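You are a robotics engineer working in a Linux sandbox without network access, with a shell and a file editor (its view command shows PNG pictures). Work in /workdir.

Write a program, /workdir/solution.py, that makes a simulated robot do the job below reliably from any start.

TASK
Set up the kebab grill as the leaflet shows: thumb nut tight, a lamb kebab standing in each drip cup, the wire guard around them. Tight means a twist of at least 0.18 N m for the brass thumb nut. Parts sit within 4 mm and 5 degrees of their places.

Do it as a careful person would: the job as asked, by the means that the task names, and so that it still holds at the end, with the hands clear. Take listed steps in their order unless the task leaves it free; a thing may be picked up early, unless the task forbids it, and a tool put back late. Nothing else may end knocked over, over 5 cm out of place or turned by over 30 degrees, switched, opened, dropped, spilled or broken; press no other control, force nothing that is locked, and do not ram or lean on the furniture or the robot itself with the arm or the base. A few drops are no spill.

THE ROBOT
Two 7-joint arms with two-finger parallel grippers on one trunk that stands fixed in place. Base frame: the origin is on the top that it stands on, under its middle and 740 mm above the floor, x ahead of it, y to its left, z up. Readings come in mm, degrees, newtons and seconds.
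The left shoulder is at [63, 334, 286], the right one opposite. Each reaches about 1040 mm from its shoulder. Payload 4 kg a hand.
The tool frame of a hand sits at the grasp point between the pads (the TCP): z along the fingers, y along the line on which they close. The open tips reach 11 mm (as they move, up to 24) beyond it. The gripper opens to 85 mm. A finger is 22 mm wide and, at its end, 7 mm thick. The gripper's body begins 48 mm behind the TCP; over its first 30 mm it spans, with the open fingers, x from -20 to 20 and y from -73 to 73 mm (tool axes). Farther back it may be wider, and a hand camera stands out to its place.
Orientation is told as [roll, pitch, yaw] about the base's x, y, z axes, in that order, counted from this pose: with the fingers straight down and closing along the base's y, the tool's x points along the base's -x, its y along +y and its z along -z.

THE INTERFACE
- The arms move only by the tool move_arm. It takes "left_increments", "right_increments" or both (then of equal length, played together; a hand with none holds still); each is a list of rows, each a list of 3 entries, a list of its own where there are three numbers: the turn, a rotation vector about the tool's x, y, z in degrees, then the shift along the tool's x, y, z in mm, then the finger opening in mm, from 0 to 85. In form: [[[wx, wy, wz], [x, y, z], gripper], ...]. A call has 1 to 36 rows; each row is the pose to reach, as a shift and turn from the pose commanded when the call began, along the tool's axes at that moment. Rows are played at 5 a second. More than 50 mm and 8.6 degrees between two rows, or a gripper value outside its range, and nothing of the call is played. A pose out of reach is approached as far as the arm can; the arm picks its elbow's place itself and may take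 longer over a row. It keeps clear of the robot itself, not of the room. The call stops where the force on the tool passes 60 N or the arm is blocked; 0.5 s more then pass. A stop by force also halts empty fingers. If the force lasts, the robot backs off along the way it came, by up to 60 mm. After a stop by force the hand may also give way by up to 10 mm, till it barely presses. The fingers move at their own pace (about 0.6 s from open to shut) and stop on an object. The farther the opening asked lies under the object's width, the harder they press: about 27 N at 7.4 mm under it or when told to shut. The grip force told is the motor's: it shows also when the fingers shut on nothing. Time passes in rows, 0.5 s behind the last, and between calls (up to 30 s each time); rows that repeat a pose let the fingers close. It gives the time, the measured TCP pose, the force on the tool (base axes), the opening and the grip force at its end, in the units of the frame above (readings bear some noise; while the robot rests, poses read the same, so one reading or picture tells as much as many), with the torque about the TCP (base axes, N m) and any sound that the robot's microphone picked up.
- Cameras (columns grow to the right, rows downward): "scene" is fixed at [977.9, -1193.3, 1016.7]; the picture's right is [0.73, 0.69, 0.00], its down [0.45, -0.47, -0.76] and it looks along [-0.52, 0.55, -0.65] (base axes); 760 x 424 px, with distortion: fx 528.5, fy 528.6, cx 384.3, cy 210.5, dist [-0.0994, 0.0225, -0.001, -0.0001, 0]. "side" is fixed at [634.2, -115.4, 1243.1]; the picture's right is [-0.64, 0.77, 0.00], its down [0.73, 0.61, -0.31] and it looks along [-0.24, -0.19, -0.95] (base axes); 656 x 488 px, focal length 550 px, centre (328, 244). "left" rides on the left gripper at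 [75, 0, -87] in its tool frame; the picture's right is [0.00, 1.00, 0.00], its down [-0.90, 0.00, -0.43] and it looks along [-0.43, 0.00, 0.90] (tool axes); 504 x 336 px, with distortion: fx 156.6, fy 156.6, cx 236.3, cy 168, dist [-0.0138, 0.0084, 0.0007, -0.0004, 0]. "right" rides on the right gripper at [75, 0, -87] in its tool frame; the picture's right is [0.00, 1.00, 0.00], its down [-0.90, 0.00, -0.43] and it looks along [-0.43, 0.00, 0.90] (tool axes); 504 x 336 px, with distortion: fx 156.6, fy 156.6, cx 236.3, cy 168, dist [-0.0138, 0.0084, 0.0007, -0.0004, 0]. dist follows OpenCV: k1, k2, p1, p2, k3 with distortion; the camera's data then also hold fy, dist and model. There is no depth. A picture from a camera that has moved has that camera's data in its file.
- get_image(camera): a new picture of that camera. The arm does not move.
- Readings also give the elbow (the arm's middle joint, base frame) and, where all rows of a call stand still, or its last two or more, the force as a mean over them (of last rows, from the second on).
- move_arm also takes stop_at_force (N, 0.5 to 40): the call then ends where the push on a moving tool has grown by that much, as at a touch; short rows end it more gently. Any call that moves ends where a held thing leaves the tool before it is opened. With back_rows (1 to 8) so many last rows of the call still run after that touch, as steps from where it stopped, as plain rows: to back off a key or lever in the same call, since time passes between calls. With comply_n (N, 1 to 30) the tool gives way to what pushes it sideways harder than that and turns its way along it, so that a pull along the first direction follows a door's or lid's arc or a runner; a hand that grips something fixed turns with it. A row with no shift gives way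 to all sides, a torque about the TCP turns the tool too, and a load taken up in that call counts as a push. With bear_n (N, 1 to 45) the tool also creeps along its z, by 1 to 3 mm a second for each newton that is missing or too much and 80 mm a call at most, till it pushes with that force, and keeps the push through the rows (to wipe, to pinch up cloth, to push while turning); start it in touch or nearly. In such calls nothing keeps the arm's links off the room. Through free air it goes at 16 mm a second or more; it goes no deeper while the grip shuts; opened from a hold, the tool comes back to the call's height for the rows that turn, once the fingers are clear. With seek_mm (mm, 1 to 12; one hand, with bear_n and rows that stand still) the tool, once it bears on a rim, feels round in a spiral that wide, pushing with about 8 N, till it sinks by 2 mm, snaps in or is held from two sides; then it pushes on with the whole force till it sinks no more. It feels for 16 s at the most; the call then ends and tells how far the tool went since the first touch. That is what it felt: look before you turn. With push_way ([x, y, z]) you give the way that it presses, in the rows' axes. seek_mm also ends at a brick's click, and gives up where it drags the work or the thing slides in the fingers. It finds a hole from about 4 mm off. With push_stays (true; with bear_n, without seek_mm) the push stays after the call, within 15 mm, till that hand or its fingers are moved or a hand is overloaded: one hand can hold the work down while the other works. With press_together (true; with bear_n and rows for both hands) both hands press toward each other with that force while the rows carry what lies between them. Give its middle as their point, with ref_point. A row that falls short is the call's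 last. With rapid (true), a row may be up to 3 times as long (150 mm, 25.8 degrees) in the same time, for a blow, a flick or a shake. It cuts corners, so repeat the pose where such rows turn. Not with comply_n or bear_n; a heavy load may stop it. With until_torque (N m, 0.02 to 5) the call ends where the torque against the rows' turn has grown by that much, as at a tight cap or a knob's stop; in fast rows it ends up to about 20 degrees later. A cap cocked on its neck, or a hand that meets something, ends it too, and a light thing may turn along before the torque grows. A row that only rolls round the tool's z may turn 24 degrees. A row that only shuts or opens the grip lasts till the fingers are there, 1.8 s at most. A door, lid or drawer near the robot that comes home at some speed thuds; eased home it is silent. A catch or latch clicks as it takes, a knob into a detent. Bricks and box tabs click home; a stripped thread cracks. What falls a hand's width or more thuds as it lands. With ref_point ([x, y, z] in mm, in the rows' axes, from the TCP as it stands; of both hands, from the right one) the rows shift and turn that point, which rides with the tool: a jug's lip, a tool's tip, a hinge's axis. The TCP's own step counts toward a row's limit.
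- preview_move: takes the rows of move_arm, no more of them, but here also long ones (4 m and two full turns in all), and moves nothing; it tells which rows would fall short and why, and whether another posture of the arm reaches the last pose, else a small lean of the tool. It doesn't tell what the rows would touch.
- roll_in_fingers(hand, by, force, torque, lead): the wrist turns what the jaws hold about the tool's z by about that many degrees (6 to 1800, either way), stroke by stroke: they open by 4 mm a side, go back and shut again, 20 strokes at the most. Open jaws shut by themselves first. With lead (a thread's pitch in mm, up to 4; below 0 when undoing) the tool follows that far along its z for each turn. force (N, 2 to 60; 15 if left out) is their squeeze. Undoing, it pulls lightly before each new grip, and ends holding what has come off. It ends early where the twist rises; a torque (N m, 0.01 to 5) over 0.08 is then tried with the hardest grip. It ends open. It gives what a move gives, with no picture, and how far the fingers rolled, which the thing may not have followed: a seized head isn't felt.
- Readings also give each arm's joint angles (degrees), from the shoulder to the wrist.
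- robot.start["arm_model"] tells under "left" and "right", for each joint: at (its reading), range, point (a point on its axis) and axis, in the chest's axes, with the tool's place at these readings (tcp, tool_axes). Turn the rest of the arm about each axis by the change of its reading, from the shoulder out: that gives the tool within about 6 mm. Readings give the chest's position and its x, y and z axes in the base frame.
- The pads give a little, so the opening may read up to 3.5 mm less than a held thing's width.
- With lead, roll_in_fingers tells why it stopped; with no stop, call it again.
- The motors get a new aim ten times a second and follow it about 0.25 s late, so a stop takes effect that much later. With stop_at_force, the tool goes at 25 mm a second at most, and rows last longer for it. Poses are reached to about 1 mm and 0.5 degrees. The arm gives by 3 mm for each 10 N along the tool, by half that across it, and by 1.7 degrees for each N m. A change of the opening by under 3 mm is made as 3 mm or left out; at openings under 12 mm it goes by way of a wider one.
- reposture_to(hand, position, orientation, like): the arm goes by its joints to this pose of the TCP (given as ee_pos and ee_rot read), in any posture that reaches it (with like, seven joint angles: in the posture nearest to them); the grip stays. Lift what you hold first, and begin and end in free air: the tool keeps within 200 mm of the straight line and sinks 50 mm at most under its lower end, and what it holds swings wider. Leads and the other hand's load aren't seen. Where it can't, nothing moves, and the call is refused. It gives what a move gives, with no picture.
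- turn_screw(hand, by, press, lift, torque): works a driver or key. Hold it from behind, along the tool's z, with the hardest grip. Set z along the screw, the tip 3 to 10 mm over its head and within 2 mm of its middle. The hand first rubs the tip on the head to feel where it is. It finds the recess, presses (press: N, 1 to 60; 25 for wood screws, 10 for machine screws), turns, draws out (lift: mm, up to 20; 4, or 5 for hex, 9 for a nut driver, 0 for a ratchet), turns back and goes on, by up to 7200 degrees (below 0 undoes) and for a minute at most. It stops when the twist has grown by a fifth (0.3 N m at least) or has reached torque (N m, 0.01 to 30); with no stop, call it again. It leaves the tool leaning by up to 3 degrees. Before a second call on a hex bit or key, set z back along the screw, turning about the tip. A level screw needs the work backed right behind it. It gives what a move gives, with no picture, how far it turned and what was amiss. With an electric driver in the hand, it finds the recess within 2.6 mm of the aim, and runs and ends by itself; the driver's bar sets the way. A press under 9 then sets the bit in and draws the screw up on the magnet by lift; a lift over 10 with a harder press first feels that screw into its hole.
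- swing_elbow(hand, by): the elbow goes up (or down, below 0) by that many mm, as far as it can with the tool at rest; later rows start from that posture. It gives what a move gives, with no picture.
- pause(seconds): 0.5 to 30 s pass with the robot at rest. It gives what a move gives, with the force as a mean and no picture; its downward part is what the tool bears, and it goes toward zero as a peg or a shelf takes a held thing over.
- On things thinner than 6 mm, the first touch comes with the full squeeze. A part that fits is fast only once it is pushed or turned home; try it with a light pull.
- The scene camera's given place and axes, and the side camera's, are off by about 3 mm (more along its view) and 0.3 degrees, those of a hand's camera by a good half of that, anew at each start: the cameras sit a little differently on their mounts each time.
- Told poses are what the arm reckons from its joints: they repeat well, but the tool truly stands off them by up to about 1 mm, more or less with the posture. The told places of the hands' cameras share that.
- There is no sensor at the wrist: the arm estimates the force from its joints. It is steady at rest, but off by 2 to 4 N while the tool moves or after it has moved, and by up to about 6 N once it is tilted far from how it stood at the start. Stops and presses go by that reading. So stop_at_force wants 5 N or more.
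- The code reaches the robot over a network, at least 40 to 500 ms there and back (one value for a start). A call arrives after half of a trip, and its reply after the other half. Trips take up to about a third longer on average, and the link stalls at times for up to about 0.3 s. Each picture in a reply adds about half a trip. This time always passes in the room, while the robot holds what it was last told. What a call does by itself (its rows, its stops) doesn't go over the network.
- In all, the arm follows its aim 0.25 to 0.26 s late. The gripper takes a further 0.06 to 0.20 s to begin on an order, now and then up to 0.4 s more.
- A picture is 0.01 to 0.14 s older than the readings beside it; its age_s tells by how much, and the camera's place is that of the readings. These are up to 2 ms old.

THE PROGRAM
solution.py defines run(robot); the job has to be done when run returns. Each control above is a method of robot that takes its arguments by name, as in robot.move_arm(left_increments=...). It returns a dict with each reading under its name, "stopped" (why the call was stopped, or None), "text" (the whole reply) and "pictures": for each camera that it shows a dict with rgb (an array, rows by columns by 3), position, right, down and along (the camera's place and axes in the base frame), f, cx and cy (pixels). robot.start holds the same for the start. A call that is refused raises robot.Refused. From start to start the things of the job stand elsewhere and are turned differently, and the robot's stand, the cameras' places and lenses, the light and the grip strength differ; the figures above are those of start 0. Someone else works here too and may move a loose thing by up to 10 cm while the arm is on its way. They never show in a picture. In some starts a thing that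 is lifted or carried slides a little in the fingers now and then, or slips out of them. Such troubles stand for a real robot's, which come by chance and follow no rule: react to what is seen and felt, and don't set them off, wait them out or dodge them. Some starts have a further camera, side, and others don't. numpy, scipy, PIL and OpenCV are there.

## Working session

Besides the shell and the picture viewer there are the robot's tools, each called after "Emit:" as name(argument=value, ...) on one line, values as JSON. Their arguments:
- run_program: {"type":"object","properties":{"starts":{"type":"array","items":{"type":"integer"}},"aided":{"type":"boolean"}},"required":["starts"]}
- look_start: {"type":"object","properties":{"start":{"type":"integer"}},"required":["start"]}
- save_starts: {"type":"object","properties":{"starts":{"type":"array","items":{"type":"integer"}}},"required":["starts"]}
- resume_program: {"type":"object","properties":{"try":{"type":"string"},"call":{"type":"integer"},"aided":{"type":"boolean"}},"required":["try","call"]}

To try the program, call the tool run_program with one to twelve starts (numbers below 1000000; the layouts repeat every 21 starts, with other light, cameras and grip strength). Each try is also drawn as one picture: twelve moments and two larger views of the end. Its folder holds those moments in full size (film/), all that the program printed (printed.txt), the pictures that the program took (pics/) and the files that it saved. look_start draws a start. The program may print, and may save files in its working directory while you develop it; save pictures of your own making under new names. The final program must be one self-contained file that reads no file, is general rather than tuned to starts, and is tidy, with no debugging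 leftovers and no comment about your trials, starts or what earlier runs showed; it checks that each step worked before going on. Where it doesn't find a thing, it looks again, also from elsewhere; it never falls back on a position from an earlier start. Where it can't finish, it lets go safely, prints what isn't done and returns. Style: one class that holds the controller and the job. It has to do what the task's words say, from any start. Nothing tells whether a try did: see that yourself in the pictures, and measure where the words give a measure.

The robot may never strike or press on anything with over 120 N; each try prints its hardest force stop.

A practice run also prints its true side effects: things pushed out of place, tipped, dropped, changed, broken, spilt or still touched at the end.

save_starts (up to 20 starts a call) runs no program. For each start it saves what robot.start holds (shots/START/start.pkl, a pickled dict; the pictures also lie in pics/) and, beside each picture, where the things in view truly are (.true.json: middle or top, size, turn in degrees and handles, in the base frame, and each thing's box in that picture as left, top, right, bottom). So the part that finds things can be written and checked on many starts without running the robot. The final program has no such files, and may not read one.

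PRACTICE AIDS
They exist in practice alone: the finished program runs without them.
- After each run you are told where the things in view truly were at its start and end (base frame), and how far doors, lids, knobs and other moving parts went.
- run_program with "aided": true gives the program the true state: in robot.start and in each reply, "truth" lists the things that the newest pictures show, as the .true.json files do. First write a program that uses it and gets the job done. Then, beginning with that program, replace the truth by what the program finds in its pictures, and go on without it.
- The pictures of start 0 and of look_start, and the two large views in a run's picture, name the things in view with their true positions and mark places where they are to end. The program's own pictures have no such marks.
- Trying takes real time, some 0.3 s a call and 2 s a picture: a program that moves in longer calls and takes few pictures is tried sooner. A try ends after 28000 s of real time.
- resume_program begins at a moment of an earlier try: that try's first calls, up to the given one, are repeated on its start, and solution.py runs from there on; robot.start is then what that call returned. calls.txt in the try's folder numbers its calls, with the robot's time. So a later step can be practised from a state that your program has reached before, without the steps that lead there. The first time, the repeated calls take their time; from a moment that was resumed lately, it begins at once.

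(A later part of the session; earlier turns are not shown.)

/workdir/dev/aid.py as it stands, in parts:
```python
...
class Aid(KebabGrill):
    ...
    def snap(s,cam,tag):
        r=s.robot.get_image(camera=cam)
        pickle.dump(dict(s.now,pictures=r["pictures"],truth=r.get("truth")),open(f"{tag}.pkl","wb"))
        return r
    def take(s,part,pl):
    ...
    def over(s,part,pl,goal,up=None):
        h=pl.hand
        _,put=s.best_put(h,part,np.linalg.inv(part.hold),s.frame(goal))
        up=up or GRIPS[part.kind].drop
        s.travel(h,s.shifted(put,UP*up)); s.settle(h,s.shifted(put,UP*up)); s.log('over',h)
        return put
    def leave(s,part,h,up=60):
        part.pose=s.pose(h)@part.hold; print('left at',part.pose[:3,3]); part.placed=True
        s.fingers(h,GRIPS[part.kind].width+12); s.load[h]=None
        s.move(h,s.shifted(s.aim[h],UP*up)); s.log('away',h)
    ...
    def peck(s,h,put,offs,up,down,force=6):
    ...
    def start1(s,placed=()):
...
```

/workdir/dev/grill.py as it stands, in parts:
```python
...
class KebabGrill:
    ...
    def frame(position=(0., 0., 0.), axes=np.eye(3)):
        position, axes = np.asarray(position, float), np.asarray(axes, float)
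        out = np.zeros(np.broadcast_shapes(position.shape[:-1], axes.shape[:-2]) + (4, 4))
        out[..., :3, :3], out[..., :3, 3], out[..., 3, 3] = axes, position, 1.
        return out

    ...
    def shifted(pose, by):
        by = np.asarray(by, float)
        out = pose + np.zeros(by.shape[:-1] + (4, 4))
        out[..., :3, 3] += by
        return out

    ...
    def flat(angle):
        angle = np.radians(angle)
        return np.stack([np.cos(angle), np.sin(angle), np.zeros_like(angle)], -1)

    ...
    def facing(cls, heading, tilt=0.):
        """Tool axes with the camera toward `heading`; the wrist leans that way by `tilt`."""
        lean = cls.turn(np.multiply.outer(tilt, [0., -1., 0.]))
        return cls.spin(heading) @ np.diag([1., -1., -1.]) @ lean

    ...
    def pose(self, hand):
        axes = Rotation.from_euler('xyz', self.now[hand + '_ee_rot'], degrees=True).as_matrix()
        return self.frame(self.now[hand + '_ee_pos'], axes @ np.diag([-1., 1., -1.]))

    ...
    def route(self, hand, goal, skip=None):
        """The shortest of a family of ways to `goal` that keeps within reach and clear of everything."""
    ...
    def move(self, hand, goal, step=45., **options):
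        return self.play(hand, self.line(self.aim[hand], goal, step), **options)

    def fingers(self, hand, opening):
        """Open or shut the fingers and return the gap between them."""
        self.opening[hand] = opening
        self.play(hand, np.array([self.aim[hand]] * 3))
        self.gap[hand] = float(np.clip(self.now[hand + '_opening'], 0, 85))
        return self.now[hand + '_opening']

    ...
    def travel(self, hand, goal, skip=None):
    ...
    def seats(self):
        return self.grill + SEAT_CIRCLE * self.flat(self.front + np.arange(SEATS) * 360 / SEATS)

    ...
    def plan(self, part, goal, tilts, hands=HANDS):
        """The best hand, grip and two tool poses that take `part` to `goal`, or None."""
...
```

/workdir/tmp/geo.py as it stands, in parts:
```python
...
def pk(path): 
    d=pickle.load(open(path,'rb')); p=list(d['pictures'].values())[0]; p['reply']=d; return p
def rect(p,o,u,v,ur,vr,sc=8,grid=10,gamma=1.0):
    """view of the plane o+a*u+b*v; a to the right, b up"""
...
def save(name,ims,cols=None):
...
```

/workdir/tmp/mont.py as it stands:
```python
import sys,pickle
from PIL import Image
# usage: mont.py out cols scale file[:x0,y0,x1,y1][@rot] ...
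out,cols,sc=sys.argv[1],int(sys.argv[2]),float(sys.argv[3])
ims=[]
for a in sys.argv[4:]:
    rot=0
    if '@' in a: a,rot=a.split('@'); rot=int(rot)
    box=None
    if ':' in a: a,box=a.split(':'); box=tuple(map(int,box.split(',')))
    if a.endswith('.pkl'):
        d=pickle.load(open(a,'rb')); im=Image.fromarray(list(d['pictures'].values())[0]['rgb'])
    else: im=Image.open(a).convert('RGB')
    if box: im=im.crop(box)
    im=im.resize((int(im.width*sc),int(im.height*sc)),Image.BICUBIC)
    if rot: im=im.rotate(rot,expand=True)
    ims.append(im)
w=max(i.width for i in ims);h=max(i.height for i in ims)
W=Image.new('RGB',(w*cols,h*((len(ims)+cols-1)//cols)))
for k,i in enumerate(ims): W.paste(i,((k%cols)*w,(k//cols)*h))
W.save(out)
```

Emit:
resume_program(try="013_start1", call=163)

```text
start 1: the program ran to its end; ended at 503 s after 30 calls; force stops 0; side effects: none; picture: runs/014_start1/film.png
truly, at the start (base frame, mm): orange grill base middle [295.0, -300.0, 102.0], turned 90.0 degrees; ceramic ring middle [194.0, -484.0, 9.0], turned -20.0 degrees; glass tube middle [186.0, -611.0, 65.0], turned 93.0 degrees; tube cap middle [282.0, -503.0, 17.0], turned 93.0 degrees; drip cup middle [400.0, -792.0, 17.0], turned 35.0 degrees; lamb kebab middle [433.0, -129.0, 100.0], turned 90.0 degrees; drip cup middle [463.0, -644.0, 27.0], turned -145.0 degrees; lamb kebab middle [373.0, -132.0, 100.0], turned 140.0 degrees; drip cup middle [425.0, -553.0, 27.0], turned 90.0 degrees; lamb kebab middle [313.0, -129.0, 100.0], turned -170.0 degrees; drip cup middle [487.0, -486.0, 18.0], turned 163.0 degrees; lamb kebab middle [257.0, -133.0, 100.0], turned -120.0 degrees; drip cup middle [296.0, -703.0, 27.0], turned 84.0 degrees; lamb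 kebab middle [407.0, -81.0, 100.0], turned -70.0 degrees; drip cup middle [246.0, -794.0, 17.0], turned -96.0 degrees; lamb kebab middle [347.0, -77.0, 100.0], turned -20.0 degrees
truly, at the end (base frame, mm): orange grill base middle [295.0, -300.0, 102.0], turned 90.0 degrees; ceramic ring middle [295.0, -301.0, 56.0], turned -69.0 degrees; glass tube middle [296.0, -302.0, 123.0], turned 27.0 degrees; tube cap middle [295.0, -301.0, 189.0], turned 93.0 degrees; drip cup middle [400.0, -792.0, 17.0], turned 35.0 degrees; lamb kebab middle [433.0, -129.0, 100.0], turned 90.0 degrees; drip cup middle [463.0, -644.0, 27.0], turned -145.0 degrees; lamb kebab middle [373.0, -132.0, 100.0], turned 140.0 degrees; drip cup middle [425.0, -553.0, 27.0], turned 90.0 degrees; lamb kebab middle [313.0, -129.0, 100.0], turned -170.0 degrees; drip cup middle [487.0, -486.0, 18.0], turned 163.0 degrees; lamb kebab middle [257.0, -133.0, 100.0], turned -120.0 degrees; drip cup middle [296.0, -703.0, 27.0], turned 84.0 degrees; lamb kebab middle [407.0, -81.0, 100.0], turned -70.0 degrees; drip cup middle [246.0, -794.0, 17.0], turned -96.0 degrees; lamb kebab middle [347.0, -77.0, 100.0], turned -20.0 degrees
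[(-27.5, 0.14), (-29.7, -0.02), (-31.7, 0.0), (-33.6, 0.1), (-35.4, -0.02)]
[(-33.7, -0.01), (-31.9, 0.01), (-29.6, 0.14), (-27.8, 0.06), (-25.9, 0.05)]
shut 29.2 [0.05, -0.35, 0.06]
[(-26.6, 0.27), (-28.1, 0.32), (-29.6, 0.33), (-31.0, 0.32), (-32.5, 0.26), (-34.2, 0.3), (-35.5, 0.22), (-37.1, 0.16), (-38.5, 0.15), (-40.2, 0.18)]
roll 0.3 [296.0, -299.9, 223.6] [-0.1, 0.2, 115.8] ['fingers rolled: 23.0', 'strokes: 2', 'stopped: the twist at the wrist rose to the torque asked for']
roll 0.4 [296.1, -299.9, 223.6] [-0.1, 0.2, 111.0] ['fingers rolled: 2.0', 'strokes: 2', 'stopped: the twist at the wrist rose to the torque asked for']
roll 0.6 [295.7, -300.0, 222.8] [0.0, 0.1, 151.9] ['fingers rolled: 140.0', 'strokes: 3', 'stopped: the twist at the wrist rose to the torque asked for']
```

```bash
cd /workdir; tail -1 runs/014_start1/calls.txt; cat > solution.py <<'E'
import sys,json
def run(robot):
    sys.path.insert(0,'/workdir/dev')
    from aid import Aid,np,UP,GRIPS,Item
    a=Aid(robot); a.start1(['ring','tube','cap','nut']); h='right'
    a.move(h,a.shifted(a.aim[h],UP*60))
    a.move('left',a.shifted(a.aim['left'],[0,150,80]))
    a.travel('left',a.frame([420,200,420],a.facing(-20.)))
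    S=a.seats()+[1,0,0]
    p=a.one('cup'); pl=a.plan(p,a.frame(S[0]+UP*48),[15],['right'])
    a.take(p,pl); a.snap(h,'cup_held')
    put=a.over(p,pl,S[0]+UP*48,25); a.snap(h,'cup_over')
    a.peck(h,put,[(0,0),(2,0),(3.5,0),(-2,0),(-3.5,0),(0,2),(0,3.5),(0,-2),(0,-3.5),(0,0)],9,2,5)
    a.move(h,a.shifted(a.aim[h],-UP*12),step=1.2,stop_at_force=5); a.log('cup down',h)
    a.leave(p,h,60); a.snap(h,'cup_done')
    p=a.one('kebab'); pl=a.plan(p,a.frame(S[0]+UP*56),[25],['right'])
    a.take(p,pl); a.snap(h,'keb_held')
    put=a.over(p,pl,S[0]+UP*56,45); a.snap(h,'keb_over')
    a.move(h,a.shifted(put,UP*32)); a.snap(h,'keb_over2')
    print('put',put)
    a.travel('left',a.frame([480,-230,110],a.facing(-150.,-65.))); a.snap('left','o1')
E
```

```text
193 502.8 s get_image
```

Emit:
resume_program(try="014_start1", call=193)

```text
start 1: the program crashed; ended at 624 s after 88 calls; force stops 0; side effects: kebab0 is still touched; picture: runs/015_start1/film.png
truly, at the start (base frame, mm): orange grill base middle [295.0, -300.0, 102.0], turned 90.0 degrees; ceramic ring middle [194.0, -484.0, 9.0], turned -20.0 degrees; glass tube middle [186.0, -611.0, 65.0], turned 93.0 degrees; tube cap middle [282.0, -503.0, 17.0], turned 93.0 degrees; drip cup middle [400.0, -792.0, 17.0], turned 35.0 degrees; lamb kebab middle [433.0, -129.0, 100.0], turned 90.0 degrees; drip cup middle [463.0, -644.0, 27.0], turned -145.0 degrees; lamb kebab middle [373.0, -132.0, 100.0], turned 140.0 degrees; drip cup middle [425.0, -553.0, 27.0], turned 90.0 degrees; lamb kebab middle [313.0, -129.0, 100.0], turned -170.0 degrees; drip cup middle [487.0, -486.0, 18.0], turned 163.0 degrees; lamb kebab middle [257.0, -133.0, 100.0], turned -120.0 degrees; drip cup middle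 [296.0, -703.0, 27.0], turned 84.0 degrees; lamb kebab middle [407.0, -81.0, 100.0], turned -70.0 degrees; drip cup middle [246.0, -794.0, 17.0], turned -96.0 degrees; lamb kebab middle [347.0, -77.0, 100.0], turned -20.0 degrees
truly, at the end (base frame, mm): orange grill base middle [295.0, -300.0, 102.0], turned 90.0 degrees; ceramic ring middle [295.0, -301.0, 56.0], turned -69.0 degrees; glass tube middle [296.0, -302.0, 123.0], turned 27.0 degrees; tube cap middle [295.0, -301.0, 189.0], turned 93.0 degrees; drip cup middle [364.0, -300.0, 65.0], turned 36.0 degrees; lamb kebab middle [363.0, -300.0, 178.0], turned 129.0 degrees; drip cup middle [463.0, -644.0, 27.0], turned -145.0 degrees; lamb kebab middle [373.0, -132.0, 100.0], turned 140.0 degrees; drip cup middle [425.0, -553.0, 27.0], turned 90.0 degrees; lamb kebab middle [313.0, -129.0, 100.0], turned -170.0 degrees; drip cup middle [487.0, -486.0, 18.0], turned 163.0 degrees; lamb kebab middle [257.0, -133.0, 100.0], turned -120.0 degrees; drip cup middle [296.0, -703.0, 27.0], turned 84.0 degrees; lamb kebab middle [407.0, -81.0, 100.0], turned -70.0 degrees; drip cup middle [246.0, -794.0, 17.0], turned -96.0 degrees; lamb kebab middle [347.0, -77.0, 100.0], turned -20.0 degrees
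 9.7 ] to [-0.8   2.42  5.3 ] F [-1.2, 0.0, -0.4] op 13.9 stopped in row 7 (ri
peck (0, 3.5) from [-0.1   3.62  9.2 ] to [-0.2   3.62  5.6 ] F [-1.3, 1.5, 0.8] op 13.9 stopped in row 7 (ri
peck (0, -2) from [ 0.   -2.18  8.6 ] to [-0.2  -1.58 -0.3 ] F [-1.7, 1.9, 2.7] op 13.9 
peck (0, -3.5) from [-0.1  -3.78  8.6 ] to [ 0.   -3.78  5.5 ] F [-0.8, 1.8, -2.0] op 13.9 stopped in row 6 (ri
peck (0, 0) from [-0.7  -0.48  9.1 ] to [-0.1  -0.48 -0.6 ] F [-1.4, 0.1, -0.4] op 13.9 stopped in row 10 (r
[594.4] cup down r p=[369.8, -300.3, 95.0] r=[-0.1, -15.1, -180.0] F=[-0.9, 1.6, 1.1] T=[-0.19, -0.23, 0.15] op=13.9 gf=26.7 q=[-0.4, 30.2, -6.1, 114.6, 2.0, 50.3, -6.8] stop=stopped in row 10 (right hand): the force on the tool changed by as much as was asked; the commanded pose now lies on the row's line, as far along as the tool got
left at [ 364.62 -300.22   47.61]
[597.0] away r p=[370.2, -300.2, 155.8] r=[-0.1, -14.7, -180.0] F=[-2.0, 1.8, -2.9] T=[-0.23, -0.37, 0.0] op=24.8 gf=0.0 q=[-0.8, 23.2, -6.6, 111.0, 1.2, 60.6, -6.3] stop=None
[605.8] down r p=[436.9, -133.2, 183.7] r=[0.1, -24.7, 139.9] F=[-0.9, 1.0, 0.3] T=[-0.16, -0.07, -0.06] op=34.0 gf=0.0 q=[10.8, 33.0, -3.9, 90.8, -18.6, 72.2, -46.2] stop=None
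[607.5] shut r p=[436.9, -133.2, 183.9] r=[0.0, -24.7, 139.9] F=[-0.7, 0.8, 0.9] T=[-0.08, -0.12, -0.08] op=12.8 gf=26.9 q=[10.8, 32.9, -3.9, 90.8, -18.7, 72.1, -46.1] stop=None
[608.6] up r p=[436.9, -133.0, 259.1] r=[0.1, -24.6, 139.9] F=[-2.5, 2.1, -1.7] T=[-0.27, -0.16, -0.03] op=12.8 gf=27.0 q=[11.0, 28.2, -3.6, 83.7, -18.2, 83.4, -50.0] stop=None
[614.7] over r p=[369.8, -300.2, 274.7] r=[0.2, -24.5, 179.5] F=[0.3, 0.3, -1.9] T=[-0.02, 0.21, -0.19] op=12.8 gf=26.9 q=[-1.0, 21.2, -6.6, 91.9, 0.0, 91.5, -6.1] stop=None
put [[   0.91   -0.     -0.42  370.19]
 [  -0.     -1.      0.   -300.01]
 [  -0.42    0.     -0.91  229.9 ]
 [   0.      0.      0.      1.  ]]
Traceback (most recent call last):
  File "solution.py", line 21, in run
    a.travel('left',a.frame([480,-230,110],a.facing(-150.,-65.))); a.snap('left','o1')
    ~~~~~~~~^^^^^^^^^^^^^^^^^^^^^^^^^^^^^^^^^^^^^^^^^^^^^^^^^^^^^
  File "/workdir/dev/grill.py", line 329, in travel
    raise RuntimeError(f'the {hand} hand did not get there')
RuntimeError: the left hand did not get there
```

```bash
cd /workdir; r=runs/015_start1; cut -c1-170 $r/printed.txt | head -16; tail -1 $r/calls.txt; python tmp/mont.py tmp/a.png 3 2 $(for n in cup_held cup_over cup_done keb_held keb_over keb_over2; do echo $r/$n.pkl:110,0,370,260; done)
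```

```text
[520.4] down r p=[405.1, -791.8, 47.1] r=[0.0, -15.0, 179.8] F=[-1.3, 1.2, -0.7] T=[-0.2, -0.16, -0.13] op=32.0 gf=0.0 q=[-46.5, 58.3, 2.4, 62.5, 9.6, 69.8, 43.5] stop=No
[522.1] shut r p=[405.1, -791.8, 47.4] r=[0.0, -15.0, 179.8] F=[-1.1, 1.3, -0.4] T=[-0.22, -0.15, -0.12] op=13.9 gf=27.2 q=[-46.5, 58.2, 2.4, 62.5, 9.6, 69.8, 43.5] stop=
[523.2] up r p=[405.2, -791.3, 122.4] r=[-0.1, -15.0, 179.8] F=[0.2, 1.2, -1.4] T=[-0.07, 0.12, 0.07] op=13.9 gf=26.9 q=[-46.5, 53.0, 2.3, 59.0, 9.4, 78.5, 45.1] stop=Non
[530.1] over r p=[370.7, -300.4, 120.6] r=[-0.1, -15.2, 179.6] F=[-2.9, 1.5, -1.0] T=[-0.31, -0.47, 0.0] op=13.9 gf=26.4 q=[-0.9, 27.3, -6.6, 112.9, 1.8, 55.0, -7.0] stop
peck (0, 0) from [ 1.2  -0.18  8.7 ] to [ 0.3   0.02 -0.3 ] F [-1.5, 1.7, 0.5] op 13.9 stopped in row 10 (r
peck (2, 0) from [ 2.2  -0.58  8.9 ] to [ 2.4  -0.48  5.7 ] F [-1.9, 2.0, 0.0] op 13.9 stopped in row 5 (ri
peck (3.5, 0) from [ 3.7  -0.18  9.5 ] to [ 4.   -0.18  5.8 ] F [0.4, 2.0, -1.3] op 13.9 stopped in row 7 (ri
peck (-2, 0) from [-2.4  -0.08  9.2 ] to [-1.7  -0.58 -0.4 ] F [-1.7, -0.2, 1.7] op 13.9 
peck (-3.5, 0) from [-3.2  -0.28  8.5 ] to [-2.1  -0.48 -0.2 ] F [-1.0, 0.5, -1.1] op 13.9 stopped in row 10 (r
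peck (0, 2) from [-1.1   2.62  9.7 ] to [-0.8   2.42  5.3 ] F [-1.2, 0.0, -0.4] op 13.9 stopped in row 7 (ri
peck (0, 3.5) from [-0.1   3.62  9.2 ] to [-0.2   3.62  5.6 ] F [-1.3, 1.5, 0.8] op 13.9 stopped in row 7 (ri
peck (0, -2) from [ 0.   -2.18  8.6 ] to [-0.2  -1.58 -0.3 ] F [-1.7, 1.9, 2.7] op 13.9 
peck (0, -3.5) from [-0.1  -3.78  8.6 ] to [ 0.   -3.78  5.5 ] F [-0.8, 1.8, -2.0] op 13.9 stopped in row 6 (ri
peck (0, 0) from [-0.7  -0.48  9.1 ] to [-0.1  -0.48 -0.6 ] F [-1.4, 0.1, -0.4] op 13.9 stopped in row 10 (r
[594.4] cup down r p=[369.8, -300.3, 95.0] r=[-0.1, -15.1, -180.0] F=[-0.9, 1.6, 1.1] T=[-0.19, -0.23, 0.15] op=13.9 gf=26.7 q=[-0.4, 30.2, -6.1, 114.6, 2.0, 50.3, -6.8] 
left at [ 364.62 -300.22   47.61]
281 623.4 s move_arm
```

View /workdir/tmp/a.png

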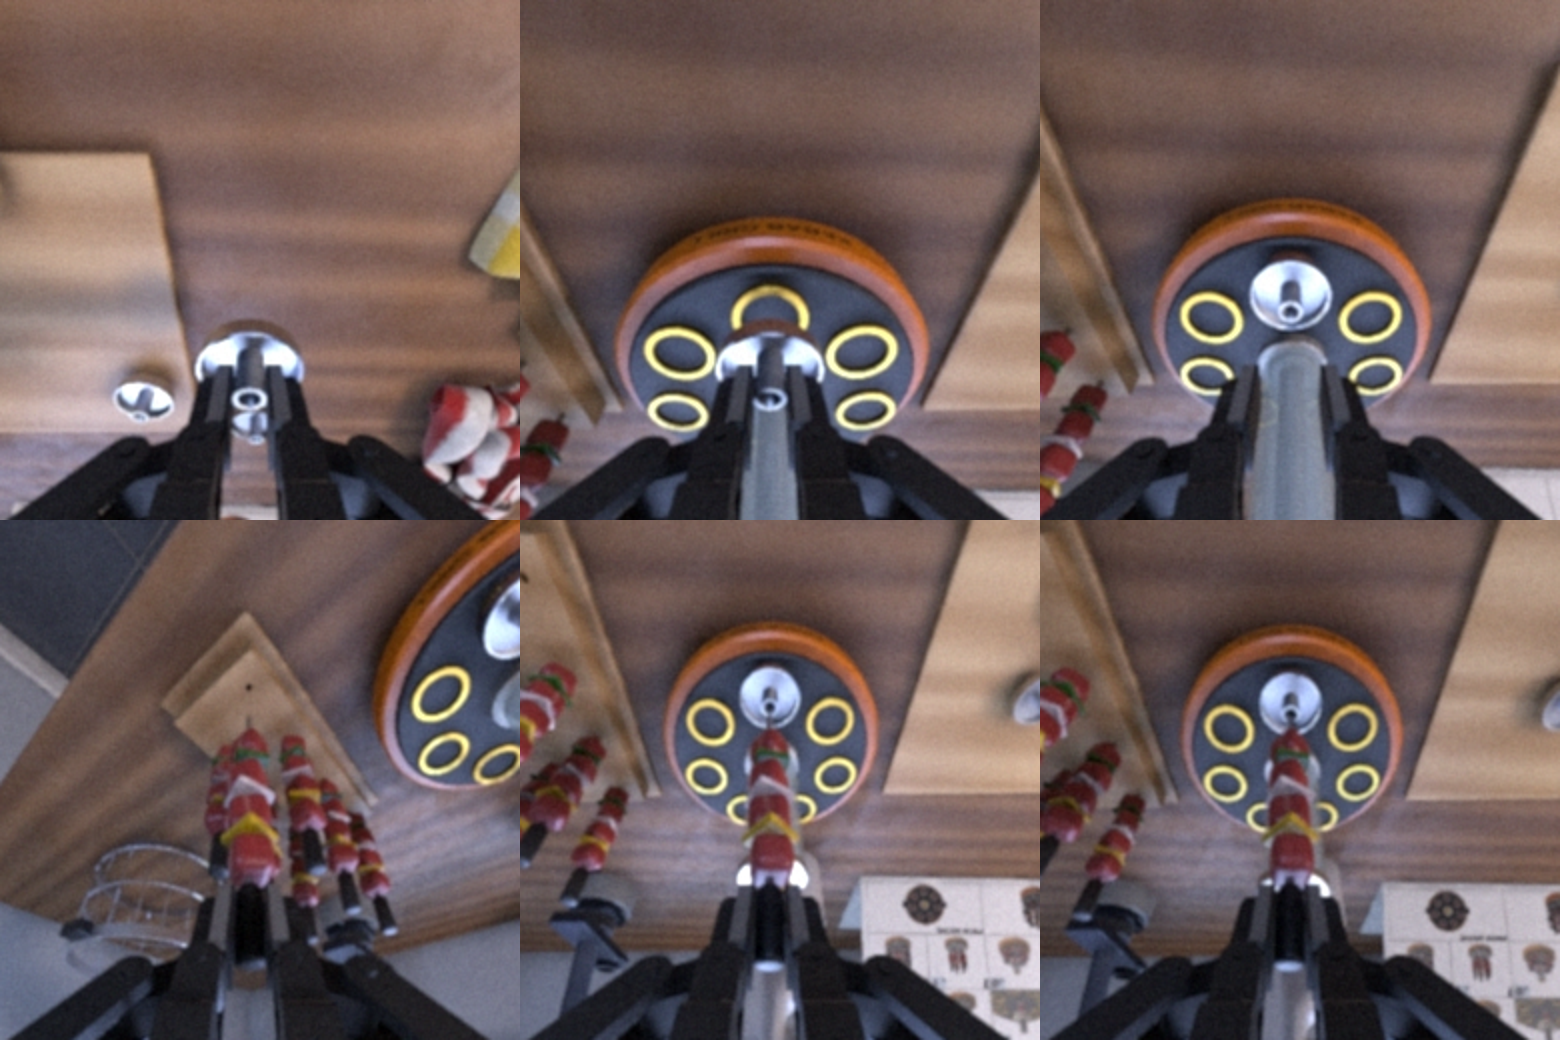

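```bash
cd /workdir; grep -n get_image runs/015_start1/calls.txt | tail -1; cat > solution.py <<'E'
import sys,json
def run(robot):
    sys.path.insert(0,'/workdir/dev')
    from aid import Aid,np,UP,GRIPS,Item
    a=Aid(robot); a.start1(['ring','tube','cap','nut']); h='right'
    put=a.frame([370.19,-300.01,229.9],a.facing(0.,25.))
    O=a.frame([480,-230,110],a.facing(-150.,-65.))
    rel=np.linalg.inv(a.aim['left'])@a.route('left',O)
    from scipy.spatial.transform import Rotation as R
    print(robot.preview_move(left_increments=[[R.from_matrix(r[:3,:3]).as_rotvec(degrees=True).tolist(),r[:3,3].tolist(),85] for r in rel])['text'])
    offs=[(0,0),(1,0),(2,0),(3,0),(4,0),(-1,0),(-2,0),(-3,0),(-4,0),(0,1),(0,2),(0,3),(0,-1),(0,-2),(0,-3),(0,0)]
    a.peck(h,put,offs,30,-18,5)
    a.snap(h,'after')
    a.move(h,a.shifted(a.aim[h],-UP*45),step=1.5,stop_at_force=5); a.log('down',h); a.snap(h,'in')
    a.fingers(h,26); a.snap(h,'open')
    a.move(h,a.shifted(a.aim[h],UP*60)); a.snap(h,'done')
E
```

```text
279:279 616.3 s get_image
```

Emit:
resume_program(try="015_start1", call=279)

```text
start 1: the program crashed; ended at 617 s after 0 calls; force stops 0; side effects: kebab0 is still touched; picture: runs/016_start1/film.png
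truly, at the start (base frame, mm): orange grill base middle [295.0, -300.0, 102.0], turned 90.0 degrees; ceramic ring middle [194.0, -484.0, 9.0], turned -20.0 degrees; glass tube middle [186.0, -611.0, 65.0], turned 93.0 degrees; tube cap middle [282.0, -503.0, 17.0], turned 93.0 degrees; drip cup middle [400.0, -792.0, 17.0], turned 35.0 degrees; lamb kebab middle [433.0, -129.0, 100.0], turned 90.0 degrees; drip cup middle [463.0, -644.0, 27.0], turned -145.0 degrees; lamb kebab middle [373.0, -132.0, 100.0], turned 140.0 degrees; drip cup middle [425.0, -553.0, 27.0], turned 90.0 degrees; lamb kebab middle [313.0, -129.0, 100.0], turned -170.0 degrees; drip cup middle [487.0, -486.0, 18.0], turned 163.0 degrees; lamb kebab middle [257.0, -133.0, 100.0], turned -120.0 degrees; drip cup middle [296.0, -703.0, 27.0], turned 84.0 degrees; lamb kebab middle [407.0, -81.0, 100.0], turned -70.0 degrees; drip cup middle [246.0, -794.0, 17.0], turned -96.0 degrees; lamb kebab middle [347.0, -77.0, 100.0], turned -20.0 degrees
truly, at the end (base frame, mm): orange grill base middle [295.0, -300.0, 102.0], turned 90.0 degrees; ceramic ring middle [295.0, -301.0, 56.0], turned -69.0 degrees; glass tube middle [296.0, -302.0, 123.0], turned 27.0 degrees; tube cap middle [295.0, -301.0, 189.0], turned 93.0 degrees; drip cup middle [364.0, -300.0, 65.0], turned 36.0 degrees; lamb kebab middle [363.0, -300.0, 178.0], turned 129.0 degrees; drip cup middle [463.0, -644.0, 27.0], turned -145.0 degrees; lamb kebab middle [373.0, -132.0, 100.0], turned 140.0 degrees; drip cup middle [425.0, -553.0, 27.0], turned 90.0 degrees; lamb kebab middle [313.0, -129.0, 100.0], turned -170.0 degrees; drip cup middle [487.0, -486.0, 18.0], turned 163.0 degrees; lamb kebab middle [257.0, -133.0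, 100.0], turned -120.0 degrees; drip cup middle [296.0, -703.0, 27.0], turned 84.0 degrees; lamb kebab middle [407.0, -81.0, 100.0], turned -70.0 degrees; drip cup middle [246.0, -794.0, 17.0], turned -96.0 degrees; lamb kebab middle [347.0, -77.0, 100.0], turned -20.0 degrees
Traceback (most recent call last):
  File "solution.py", line 8, in run
    rel=np.linalg.inv(a.aim['left'])@a.route('left',O)
        ~~~~~~~~~~~~~~~~~~~~~~~~~~~~^~~~~~~~~~~~~~~~~~
ValueError: matmul: Input operand 1 does not have enough dimensions (has 0, gufunc core with signature (n?,k),(k,m?)->(n?,m?) requires 1)
```

```bash
cd /workdir; r=runs/016_start1; cut -c1-300 $r/printed.txt | head -12; tail -1 $r/calls.txt; python tmp/mont.py tmp/a.png 4 4 $(for n in after in open done; do echo $r/$n.pkl:185,50,285,240; done)
```

```text
Traceback (most recent call last):
  File "solution.py", line 8, in run
    rel=np.linalg.inv(a.aim['left'])@a.route('left',O)
        ~~~~~~~~~~~~~~~~~~~~~~~~~~~~^~~~~~~~~~~~~~~~~~
ValueError: matmul: Input operand 1 does not have enough dimensions (has 0, gufunc core with signature (n?,k),(k,m?)->(n?,m?) requires 1)
279 616.3 s get_imageTraceback (most recent call last):
  File "/workdir/tmp/mont.py", line 12, in <module>
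    d=pickle.load(open(a,'rb')); im=Image.fromarray(list(d['pictures'].values())[0]['rgb'])
                  ~~~~^^^^^^^^
FileNotFoundError: [Errno 2] No such file or directory: 'runs/016_start1/after.pkl'
```

View /workdir/tmp/a.png

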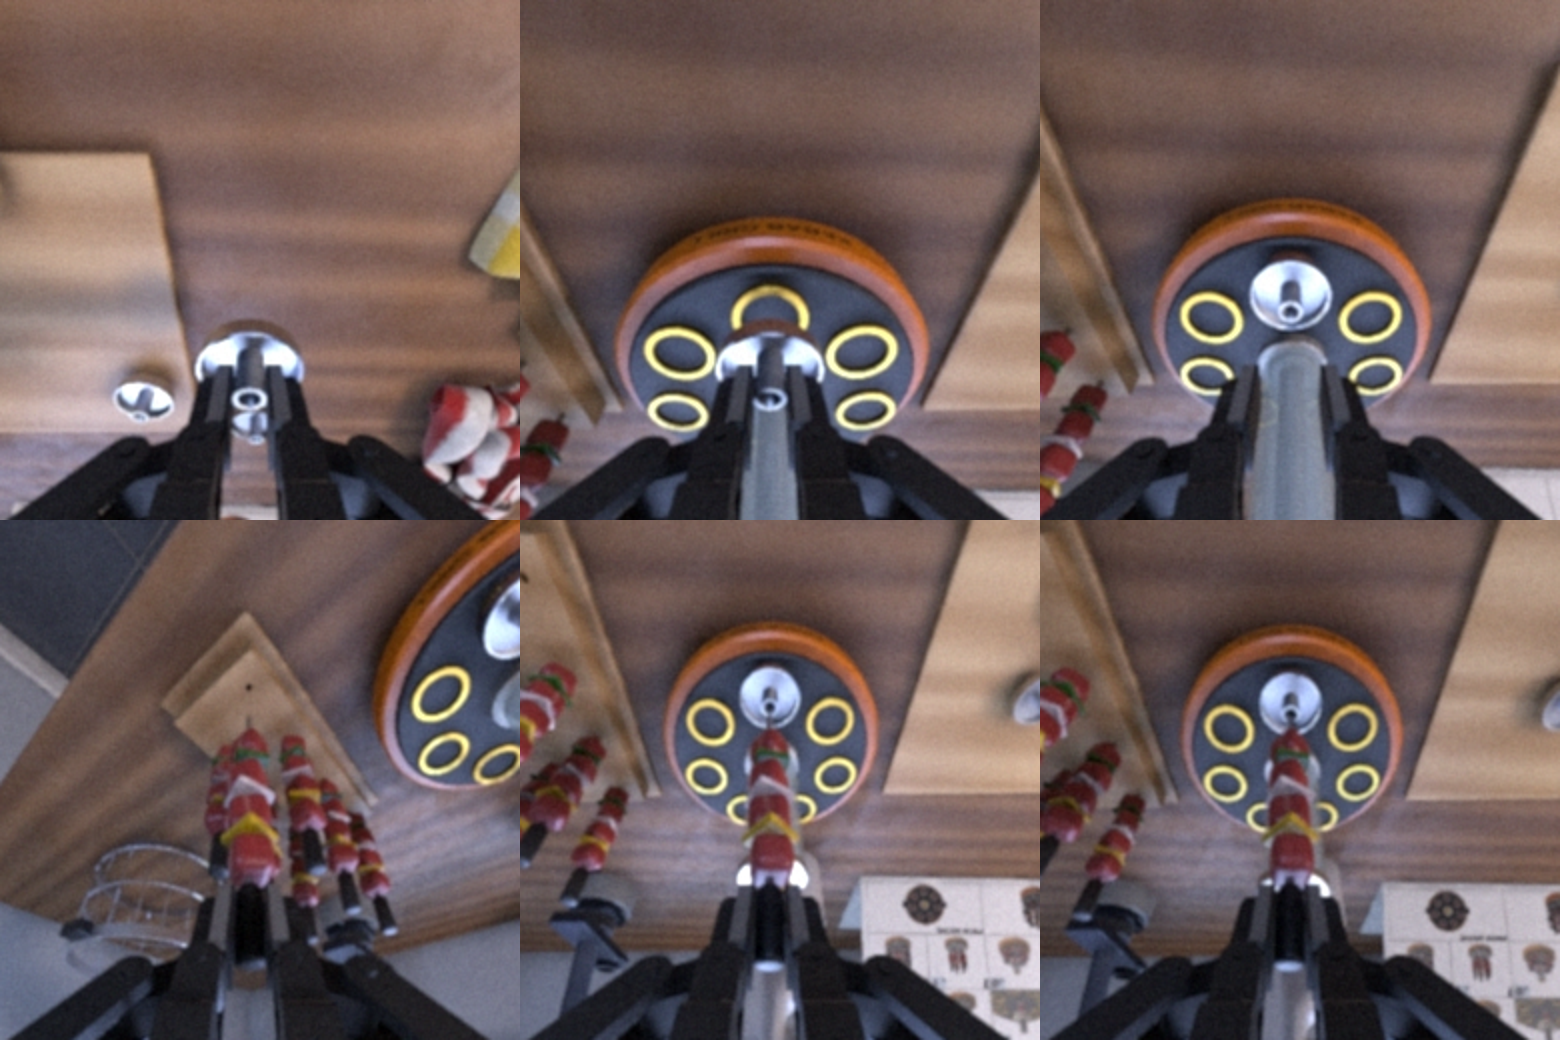

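```bash
cd /workdir; sed -i '/rel=np.linalg/d; /preview_move/d' solution.py
```

```text
(no output)
```

Emit:
resume_program(try="015_start1", call=279)

```text
start 1: the program ran to its end; ended at 737 s after 98 calls; force stops 0; side effects: none; picture: runs/017_start1/film.png
truly, at the start (base frame, mm): orange grill base middle [295.0, -300.0, 102.0], turned 90.0 degrees; ceramic ring middle [194.0, -484.0, 9.0], turned -20.0 degrees; glass tube middle [186.0, -611.0, 65.0], turned 93.0 degrees; tube cap middle [282.0, -503.0, 17.0], turned 93.0 degrees; drip cup middle [400.0, -792.0, 17.0], turned 35.0 degrees; lamb kebab middle [433.0, -129.0, 100.0], turned 90.0 degrees; drip cup middle [463.0, -644.0, 27.0], turned -145.0 degrees; lamb kebab middle [373.0, -132.0, 100.0], turned 140.0 degrees; drip cup middle [425.0, -553.0, 27.0], turned 90.0 degrees; lamb kebab middle [313.0, -129.0, 100.0], turned -170.0 degrees; drip cup middle [487.0, -486.0, 18.0], turned 163.0 degrees; lamb kebab middle [257.0, -133.0, 100.0], turned -120.0 degrees; drip cup middle [296.0, -703.0, 27.0], turned 84.0 degrees; lamb kebab middle [407.0, -81.0, 100.0], turned -70.0 degrees; drip cup middle [246.0, -794.0, 17.0], turned -96.0 degrees; lamb kebab middle [347.0, -77.0, 100.0], turned -20.0 degrees
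truly, at the end (base frame, mm): orange grill base middle [295.0, -300.0, 102.0], turned 90.0 degrees; ceramic ring middle [295.0, -301.0, 56.0], turned -69.0 degrees; glass tube middle [296.0, -302.0, 123.0], turned 27.0 degrees; tube cap middle [295.0, -301.0, 189.0], turned 93.0 degrees; drip cup middle [364.0, -301.0, 65.0], turned 31.0 degrees; lamb kebab middle [359.0, -298.0, 148.0], turned 130.0 degrees; drip cup middle [463.0, -644.0, 27.0], turned -145.0 degrees; lamb kebab middle [373.0, -132.0, 100.0], turned 140.0 degrees; drip cup middle [425.0, -553.0, 27.0], turned 90.0 degrees; lamb kebab middle [313.0, -129.0, 100.0], turned -170.0 degrees; drip cup middle [487.0, -486.0, 18.0], turned 163.0 degrees; lamb kebab middle [257.0, -133.0, 100.0], turned -120.0 degrees; drip cup middle [296.0, -703.0, 27.0], turned 84.0 degrees; lamb kebab middle [407.0, -81.0, 100.0], turned -70.0 degrees; drip cup middle [246.0, -794.0, 17.0], turned -96.0 degrees; lamb kebab middle [347.0, -77.0, 100.0], turned -20.0 degrees
peck (0, 0) from [-0.09 -0.19 30.4 ] to [ 0.31  0.01 17.8 ] F [-0.6, 2.3, 0.2] op 12.8 
peck (1, 0) from [ 1.51  0.41 29.7 ] to [ 1.31  0.21 17.9 ] F [0.6, 2.3, -1.3] op 12.8 
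peck (2, 0) from [ 2.01  0.31 29.7 ] to [ 2.41  0.41 25.9 ] F [-0.1, 1.9, -1.4] op 12.8 stopped in row 7 (ri
peck (3, 0) from [ 2.51  0.11 29.8 ] to [ 3.01 -0.39 26.  ] F [-1.8, 2.1, -0.5] op 12.8 stopped in row 6 (ri
peck (4, 0) from [ 4.11  0.01 30.5 ] to [ 4.71 -0.19 25.8 ] F [-2.2, 2.2, 0.6] op 12.8 stopped in row 7 (ri
peck (-1, 0) from [-0.49 -0.39 30.  ] to [-0.69 -0.19 17.8 ] F [0.3, 0.8, -0.1] op 12.8 
peck (-2, 0) from [-2.19 -0.39 30.  ] to [-2.69 -0.09 17.3 ] F [-0.7, -0.1, 0.7] op 12.8 
peck (-3, 0) from [-2.49  0.01 29.9 ] to [-3.19 -0.09 18.3 ] F [-1.1, 0.3, -0.3] op 12.8 
peck (-4, 0) from [-4.19  0.51 30.1 ] to [-4.19  0.81 18.1 ] F [-0.9, 1.2, -3.1] op 12.8 
peck (0, 1) from [ 0.21  1.01 30.2 ] to [-0.39  1.41 17.6 ] F [-2.9, 1.9, -1.0] op 12.8 
peck (0, 2) from [-0.59  1.41 29.7 ] to [-0.59  1.61 17.9 ] F [0.0, 0.4, -0.7] op 12.8 
peck (0, 3) from [-0.99  2.91 29.8 ] to [-0.99  2.81 18.  ] F [0.7, -0.4, -0.9] op 12.8 
peck (0, -1) from [ 0.51 -1.19 30.  ] to [-0.09 -0.99 17.8 ] F [0.1, 1.0, -2.5] op 12.8 
peck (0, -2) from [ 1.11 -1.89 29.9 ] to [ 0.71 -1.39 17.8 ] F [0.9, 1.3, 0.7] op 12.8 
peck (0, -3) from [-0.49 -2.39 29.7 ] to [-0.39 -2.79 18.1 ] F [-0.2, 3.1, -1.1] op 12.8 
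peck (0, 0) from [-0.49 -0.79 30.1 ] to [-0.79 -0.59 17.7 ] F [-0.7, 2.1, -0.2] op 12.8 
[733.1] down r p=[369.6, -300.5, 231.5] r=[0.3, -25.2, 179.5] F=[-1.3, 1.6, 1.4] T=[-0.19, -0.3, -0.02] op=12.4 gf=26.6 q=[-0.3, 24.3, -5.8, 96.1, 0.2, 84.8, -5.9] stop=stopped in row 20 (right hand): the force on the tool changed by as much as was asked; the commanded pose now lies on the row's line, as far along as the tool got
```

```bash
cd /workdir; r=runs/017_start1; cut -c1-300 $r/printed.txt | head -3; tail -1 $r/calls.txt; python tmp/mont.py tmp/a.png 4 3 $(for n in after in open done; do echo $r/$n.pkl:185,50,285,240; done)
```

```text
peck (0, 0) from [-0.09 -0.19 30.4 ] to [ 0.31  0.01 17.8 ] F [-0.6, 2.3, 0.2] op 12.8 
peck (1, 0) from [ 1.51  0.41 29.7 ] to [ 1.31  0.21 17.9 ] F [0.6, 2.3, -1.3] op 12.8 
peck (2, 0) from [ 2.01  0.31 29.7 ] to [ 2.41  0.41 25.9 ] F [-0.1, 1.9, -1.4] op 12.8 stopped in row 7 (ri
377 736.9 s get_image
```

```bash
cd /workdir; cat > solution.py <<'E'
import sys,json
def run(robot):
    sys.path.insert(0,'/workdir/dev')
    from aid import Aid,np,UP,GRIPS,Item
    a=Aid(robot); a.start1(['ring','tube','cap','nut']); h='right'
    def tr(cam,tag,near=None):
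        r=a.snap(cam,tag); print([(t['name'][-5:],t['centre'],t['tilt'],t['foot_top_z'],t['size']) for t in r['truth'] if 'kebab' in t['name']])
    tr(h,'k0')
    a.move(h,a.frame([480,-300,330],a.facing(0.,25.))); a.move(h,a.frame([440,-380,130],a.facing(-45.,55.))); tr(h,'k1')
    h='left'; g=a.one('guard'); c=g.pose[:3,3]
    # radial pinch on the top band, at azimuth az
    az=-60.
    P=a.frame(c+97.5*a.flat(az)+UP*(148-15+23.6),a.facing(az+90))
    a.opening[h]=a.gap[h]=30
    a.travel(h,a.shifted(P,UP*70),g); a.snap(h,'g0')
    a.move(h,P,stop_at_force=8); a.log('down',h); a.snap(h,'g1')
    a.fingers(h,0); a.log('shut',h); a.snap(h,'g2')
    a.move(h,a.shifted(a.aim[h],UP*60),step=20); a.log('up',h); a.snap(h,'g3')
    a.now=robot.pause(seconds=3); a.log('wait',h); a.snap(h,'g4'); a.snap('scene','g5')
E
```

```text
(no output)
```

Emit:
resume_program(try="017_start1", call=377, aided=true)

```text
start 1: the program ran to its end; ended at 756 s after 15 calls; force stops 0; side effects: grill cage is still touched; picture: runs/018_start1/film.png
truly, at the start (base frame, mm): orange grill base middle [295.0, -300.0, 102.0], turned 90.0 degrees; ceramic ring middle [194.0, -484.0, 9.0], turned -20.0 degrees; glass tube middle [186.0, -611.0, 65.0], turned 93.0 degrees; tube cap middle [282.0, -503.0, 17.0], turned 93.0 degrees; drip cup middle [400.0, -792.0, 17.0], turned 35.0 degrees; lamb kebab middle [433.0, -129.0, 100.0], turned 90.0 degrees; drip cup middle [463.0, -644.0, 27.0], turned -145.0 degrees; lamb kebab middle [373.0, -132.0, 100.0], turned 140.0 degrees; drip cup middle [425.0, -553.0, 27.0], turned 90.0 degrees; lamb kebab middle [313.0, -129.0, 100.0], turned -170.0 degrees; drip cup middle [487.0, -486.0, 18.0], turned 163.0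 degrees; lamb kebab middle [257.0, -133.0, 100.0], turned -120.0 degrees; drip cup middle [296.0, -703.0, 27.0], turned 84.0 degrees; lamb kebab middle [407.0, -81.0, 100.0], turned -70.0 degrees; drip cup middle [246.0, -794.0, 17.0], turned -96.0 degrees; lamb kebab middle [347.0, -77.0, 100.0], turned -20.0 degrees
truly, at the end (base frame, mm): orange grill base middle [295.0, -300.0, 102.0], turned 90.0 degrees; ceramic ring middle [295.0, -301.0, 56.0], turned -69.0 degrees; glass tube middle [296.0, -302.0, 123.0], turned 27.0 degrees; tube cap middle [295.0, -301.0, 189.0], turned 93.0 degrees; drip cup middle [364.0, -301.0, 65.0], turned 31.0 degrees; lamb kebab middle [359.0, -298.0, 148.0], turned 130.0 degrees; drip cup middle [463.0, -644.0, 27.0], turned -145.0 degrees; lamb kebab middle [373.0, -132.0, 100.0], turned 140.0 degrees; drip cup middle [425.0, -553.0, 27.0], turned 90.0 degrees; lamb kebab middle [313.0, -129.0, 100.0], turned -170.0 degrees; drip cup middle [487.0, -486.0, 18.0], turned 163.0 degrees; lamb kebab middle [257.0, -133.0, 100.0], turned -120.0 degrees; drip cup middle [296.0, -703.0, 27.0], turned 84.0 degrees; lamb kebab middle [407.0, -81.0, 100.0], turned -70.0 degrees; drip cup middle [246.0, -794.0, 17.0], turned -96.0 degrees; lamb kebab middle [347.0, -77.0, 100.0], turned -20.0 degrees
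[('kebab', [359.0, -298.0, 148.0], 4, [57.0, 239.0], [27.0, 27.0, 180.0]), ('kebab', [373.0, -132.0, 100.0], 1, [10.0, 190.0], [27.0, 27.0, 180.0]), ('kebab', [313.0, -129.0, 100.0], 2, [9.0, 191.0], [27.0, 27.0, 180.0]), ('kebab', [257.0, -133.0, 100.0], 2, [10.0, 190.0], [27.0, 27.0, 180.0]), ('kebab', [407.0, -81.0, 100.0], 2, [9.0, 191.0], [27.0, 27.0, 180.0]), ('kebab', [347.0, -77.0, 100.0], 2, [9.0, 191.0], [27.0, 27.0, 180.0])]
[('kebab', [359.0, -298.0, 148.0], 4, [57.0, 239.0], [27.0, 27.0, 180.0]), ('kebab', [373.0, -132.0, 100.0], 1, [10.0, 190.0], [27.0, 27.0, 180.0]), ('kebab', [313.0, -129.0, 100.0], 2, [9.0, 191.0], [27.0, 27.0, 180.0]), ('kebab', [257.0, -133.0, 100.0], 2, [10.0, 190.0], [27.0, 27.0, 180.0]), ('kebab', [407.0, -81.0, 100.0], 2, [9.0, 191.0], [27.0, 27.0, 180.0]), ('kebab', [347.0, -77.0, 100.0], 2, [9.0, 191.0], [27.0, 27.0, 180.0])]
[747.6] down l p=[331.4, 104.5, 156.3] r=[-0.2, -0.1, -150.1] F=[2.6, 1.6, -0.6] T=[-0.29, 0.4, 0.12] op=29.6 gf=0.1 q=[60.1, 18.7, 26.3, 117.2, -11.2, 46.7, -57.1] stop=None
[749.7] shut l p=[331.2, 104.5, 157.0] r=[-0.1, -0.1, -150.0] F=[3.3, 1.2, -1.0] T=[-0.29, 0.48, 0.13] op=4.4 gf=24.7 q=[60.2, 18.6, 26.3, 117.2, -11.3, 46.7, -57.2] stop=None
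[751.4] up l p=[331.6, 104.7, 217.2] r=[0.3, -0.1, -150.1] F=[3.1, 2.1, -4.4] T=[-0.59, 0.42, 0.05] op=4.4 gf=24.6 q=[61.9, 12.4, 27.3, 111.6, -7.0, 57.3, -61.3] stop=None
[755.4] wait l p=[331.6, 104.5, 217.1] r=[0.1, 0.1, -150.1] F=[2.0, 2.1, -4.6] T=[-0.6, 0.24, 0.03] op=4.4 gf=24.3 q=[62.1, 12.5, 27.3, 111.5, -6.7, 57.4, -61.7] stop=None
```

```bash
cd /workdir; r=runs/018_start1; python tmp/mont.py tmp/a.png 3 1.05 $r/k1.pkl $r/g0.pkl $r/g1.pkl $r/g2.pkl $r/g4.pkl $r/g5.pkl:256,0,760,336
```

```text
(no output)
```

View /workdir/tmp/a.png

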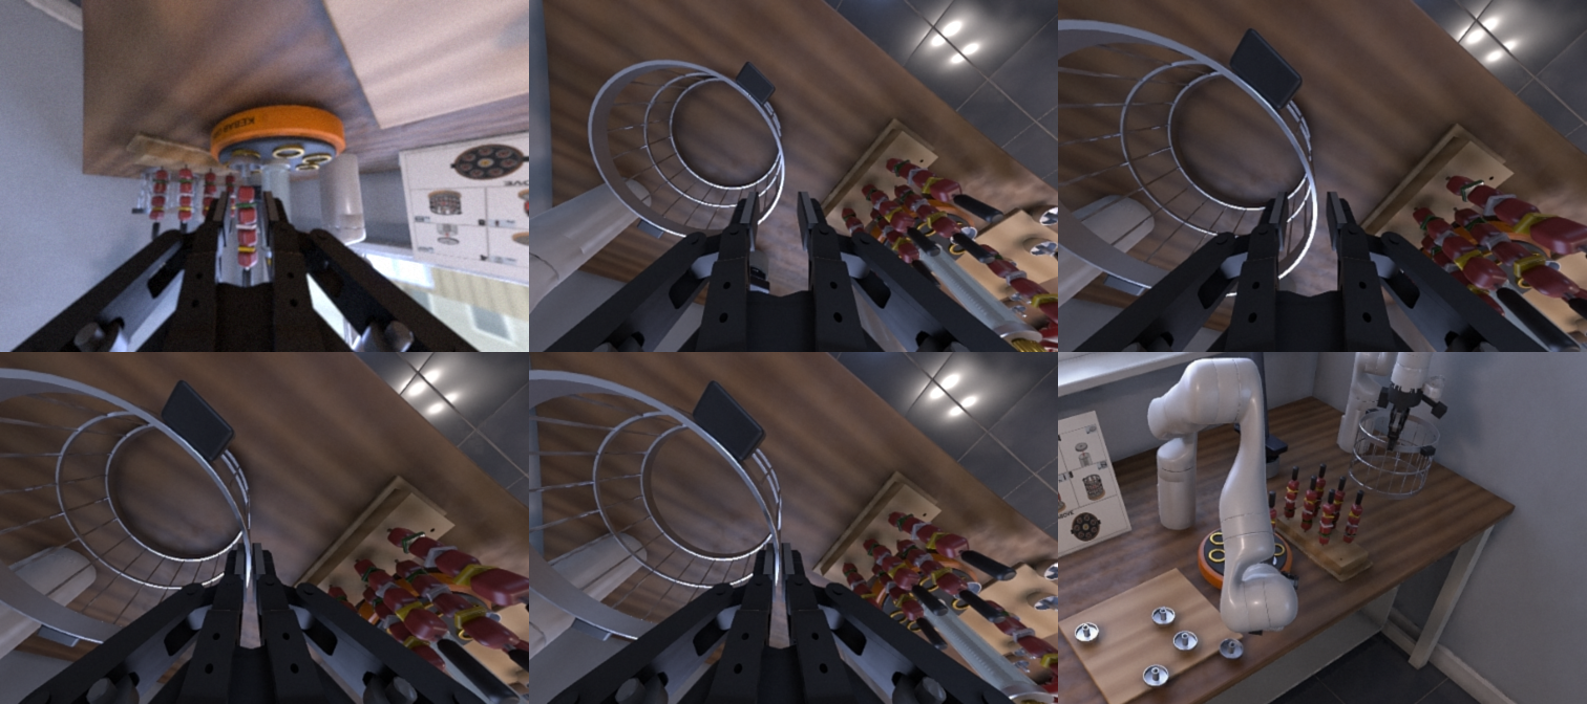

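```bash
cd /workdir; python - <<'E'
import sys; sys.path.insert(0,'tmp')
from geo import *
ims=[]
for n in ('keb_side','keb_tip'):
    p=pk(f'runs/006_start13/{n}.pkl'); r=p['reply']; print(p['position'],r['left_ee_pos'],r['right_ee_pos'])
    c=min((np.array(r[h+'_ee_pos']) for h in('left','right') if r[h+'_grasp_force']>5),key=lambda c:0)
    u=np.cross(p['along'],[0,0,1]);u/=np.linalg.norm(u)
    ims.append(rect(p,c,u,[0,0,1],(-25,25),(-190,-130),9,5))
p=pk('runs/015_start1/cup_held.pkl'); r=p['reply']; u=p['right']; v=np.cross([0,0,1],u)
ims.append(rect(p,np.array(r['right_ee_pos'])+[-5.1,0,-47.4+34],u,v,(-15,15),(-15,15),18,5))
save('tmp/a.png',ims)
E
```

```text
[419.3 -13.4 365.5] [419.7, -99.9, 290.6] [419.7, -200.1, 419.8]
[419.9 -13.4 354.7] [420.6, -99.7, 279.9] [419.7, -139.8, 490.0]
```

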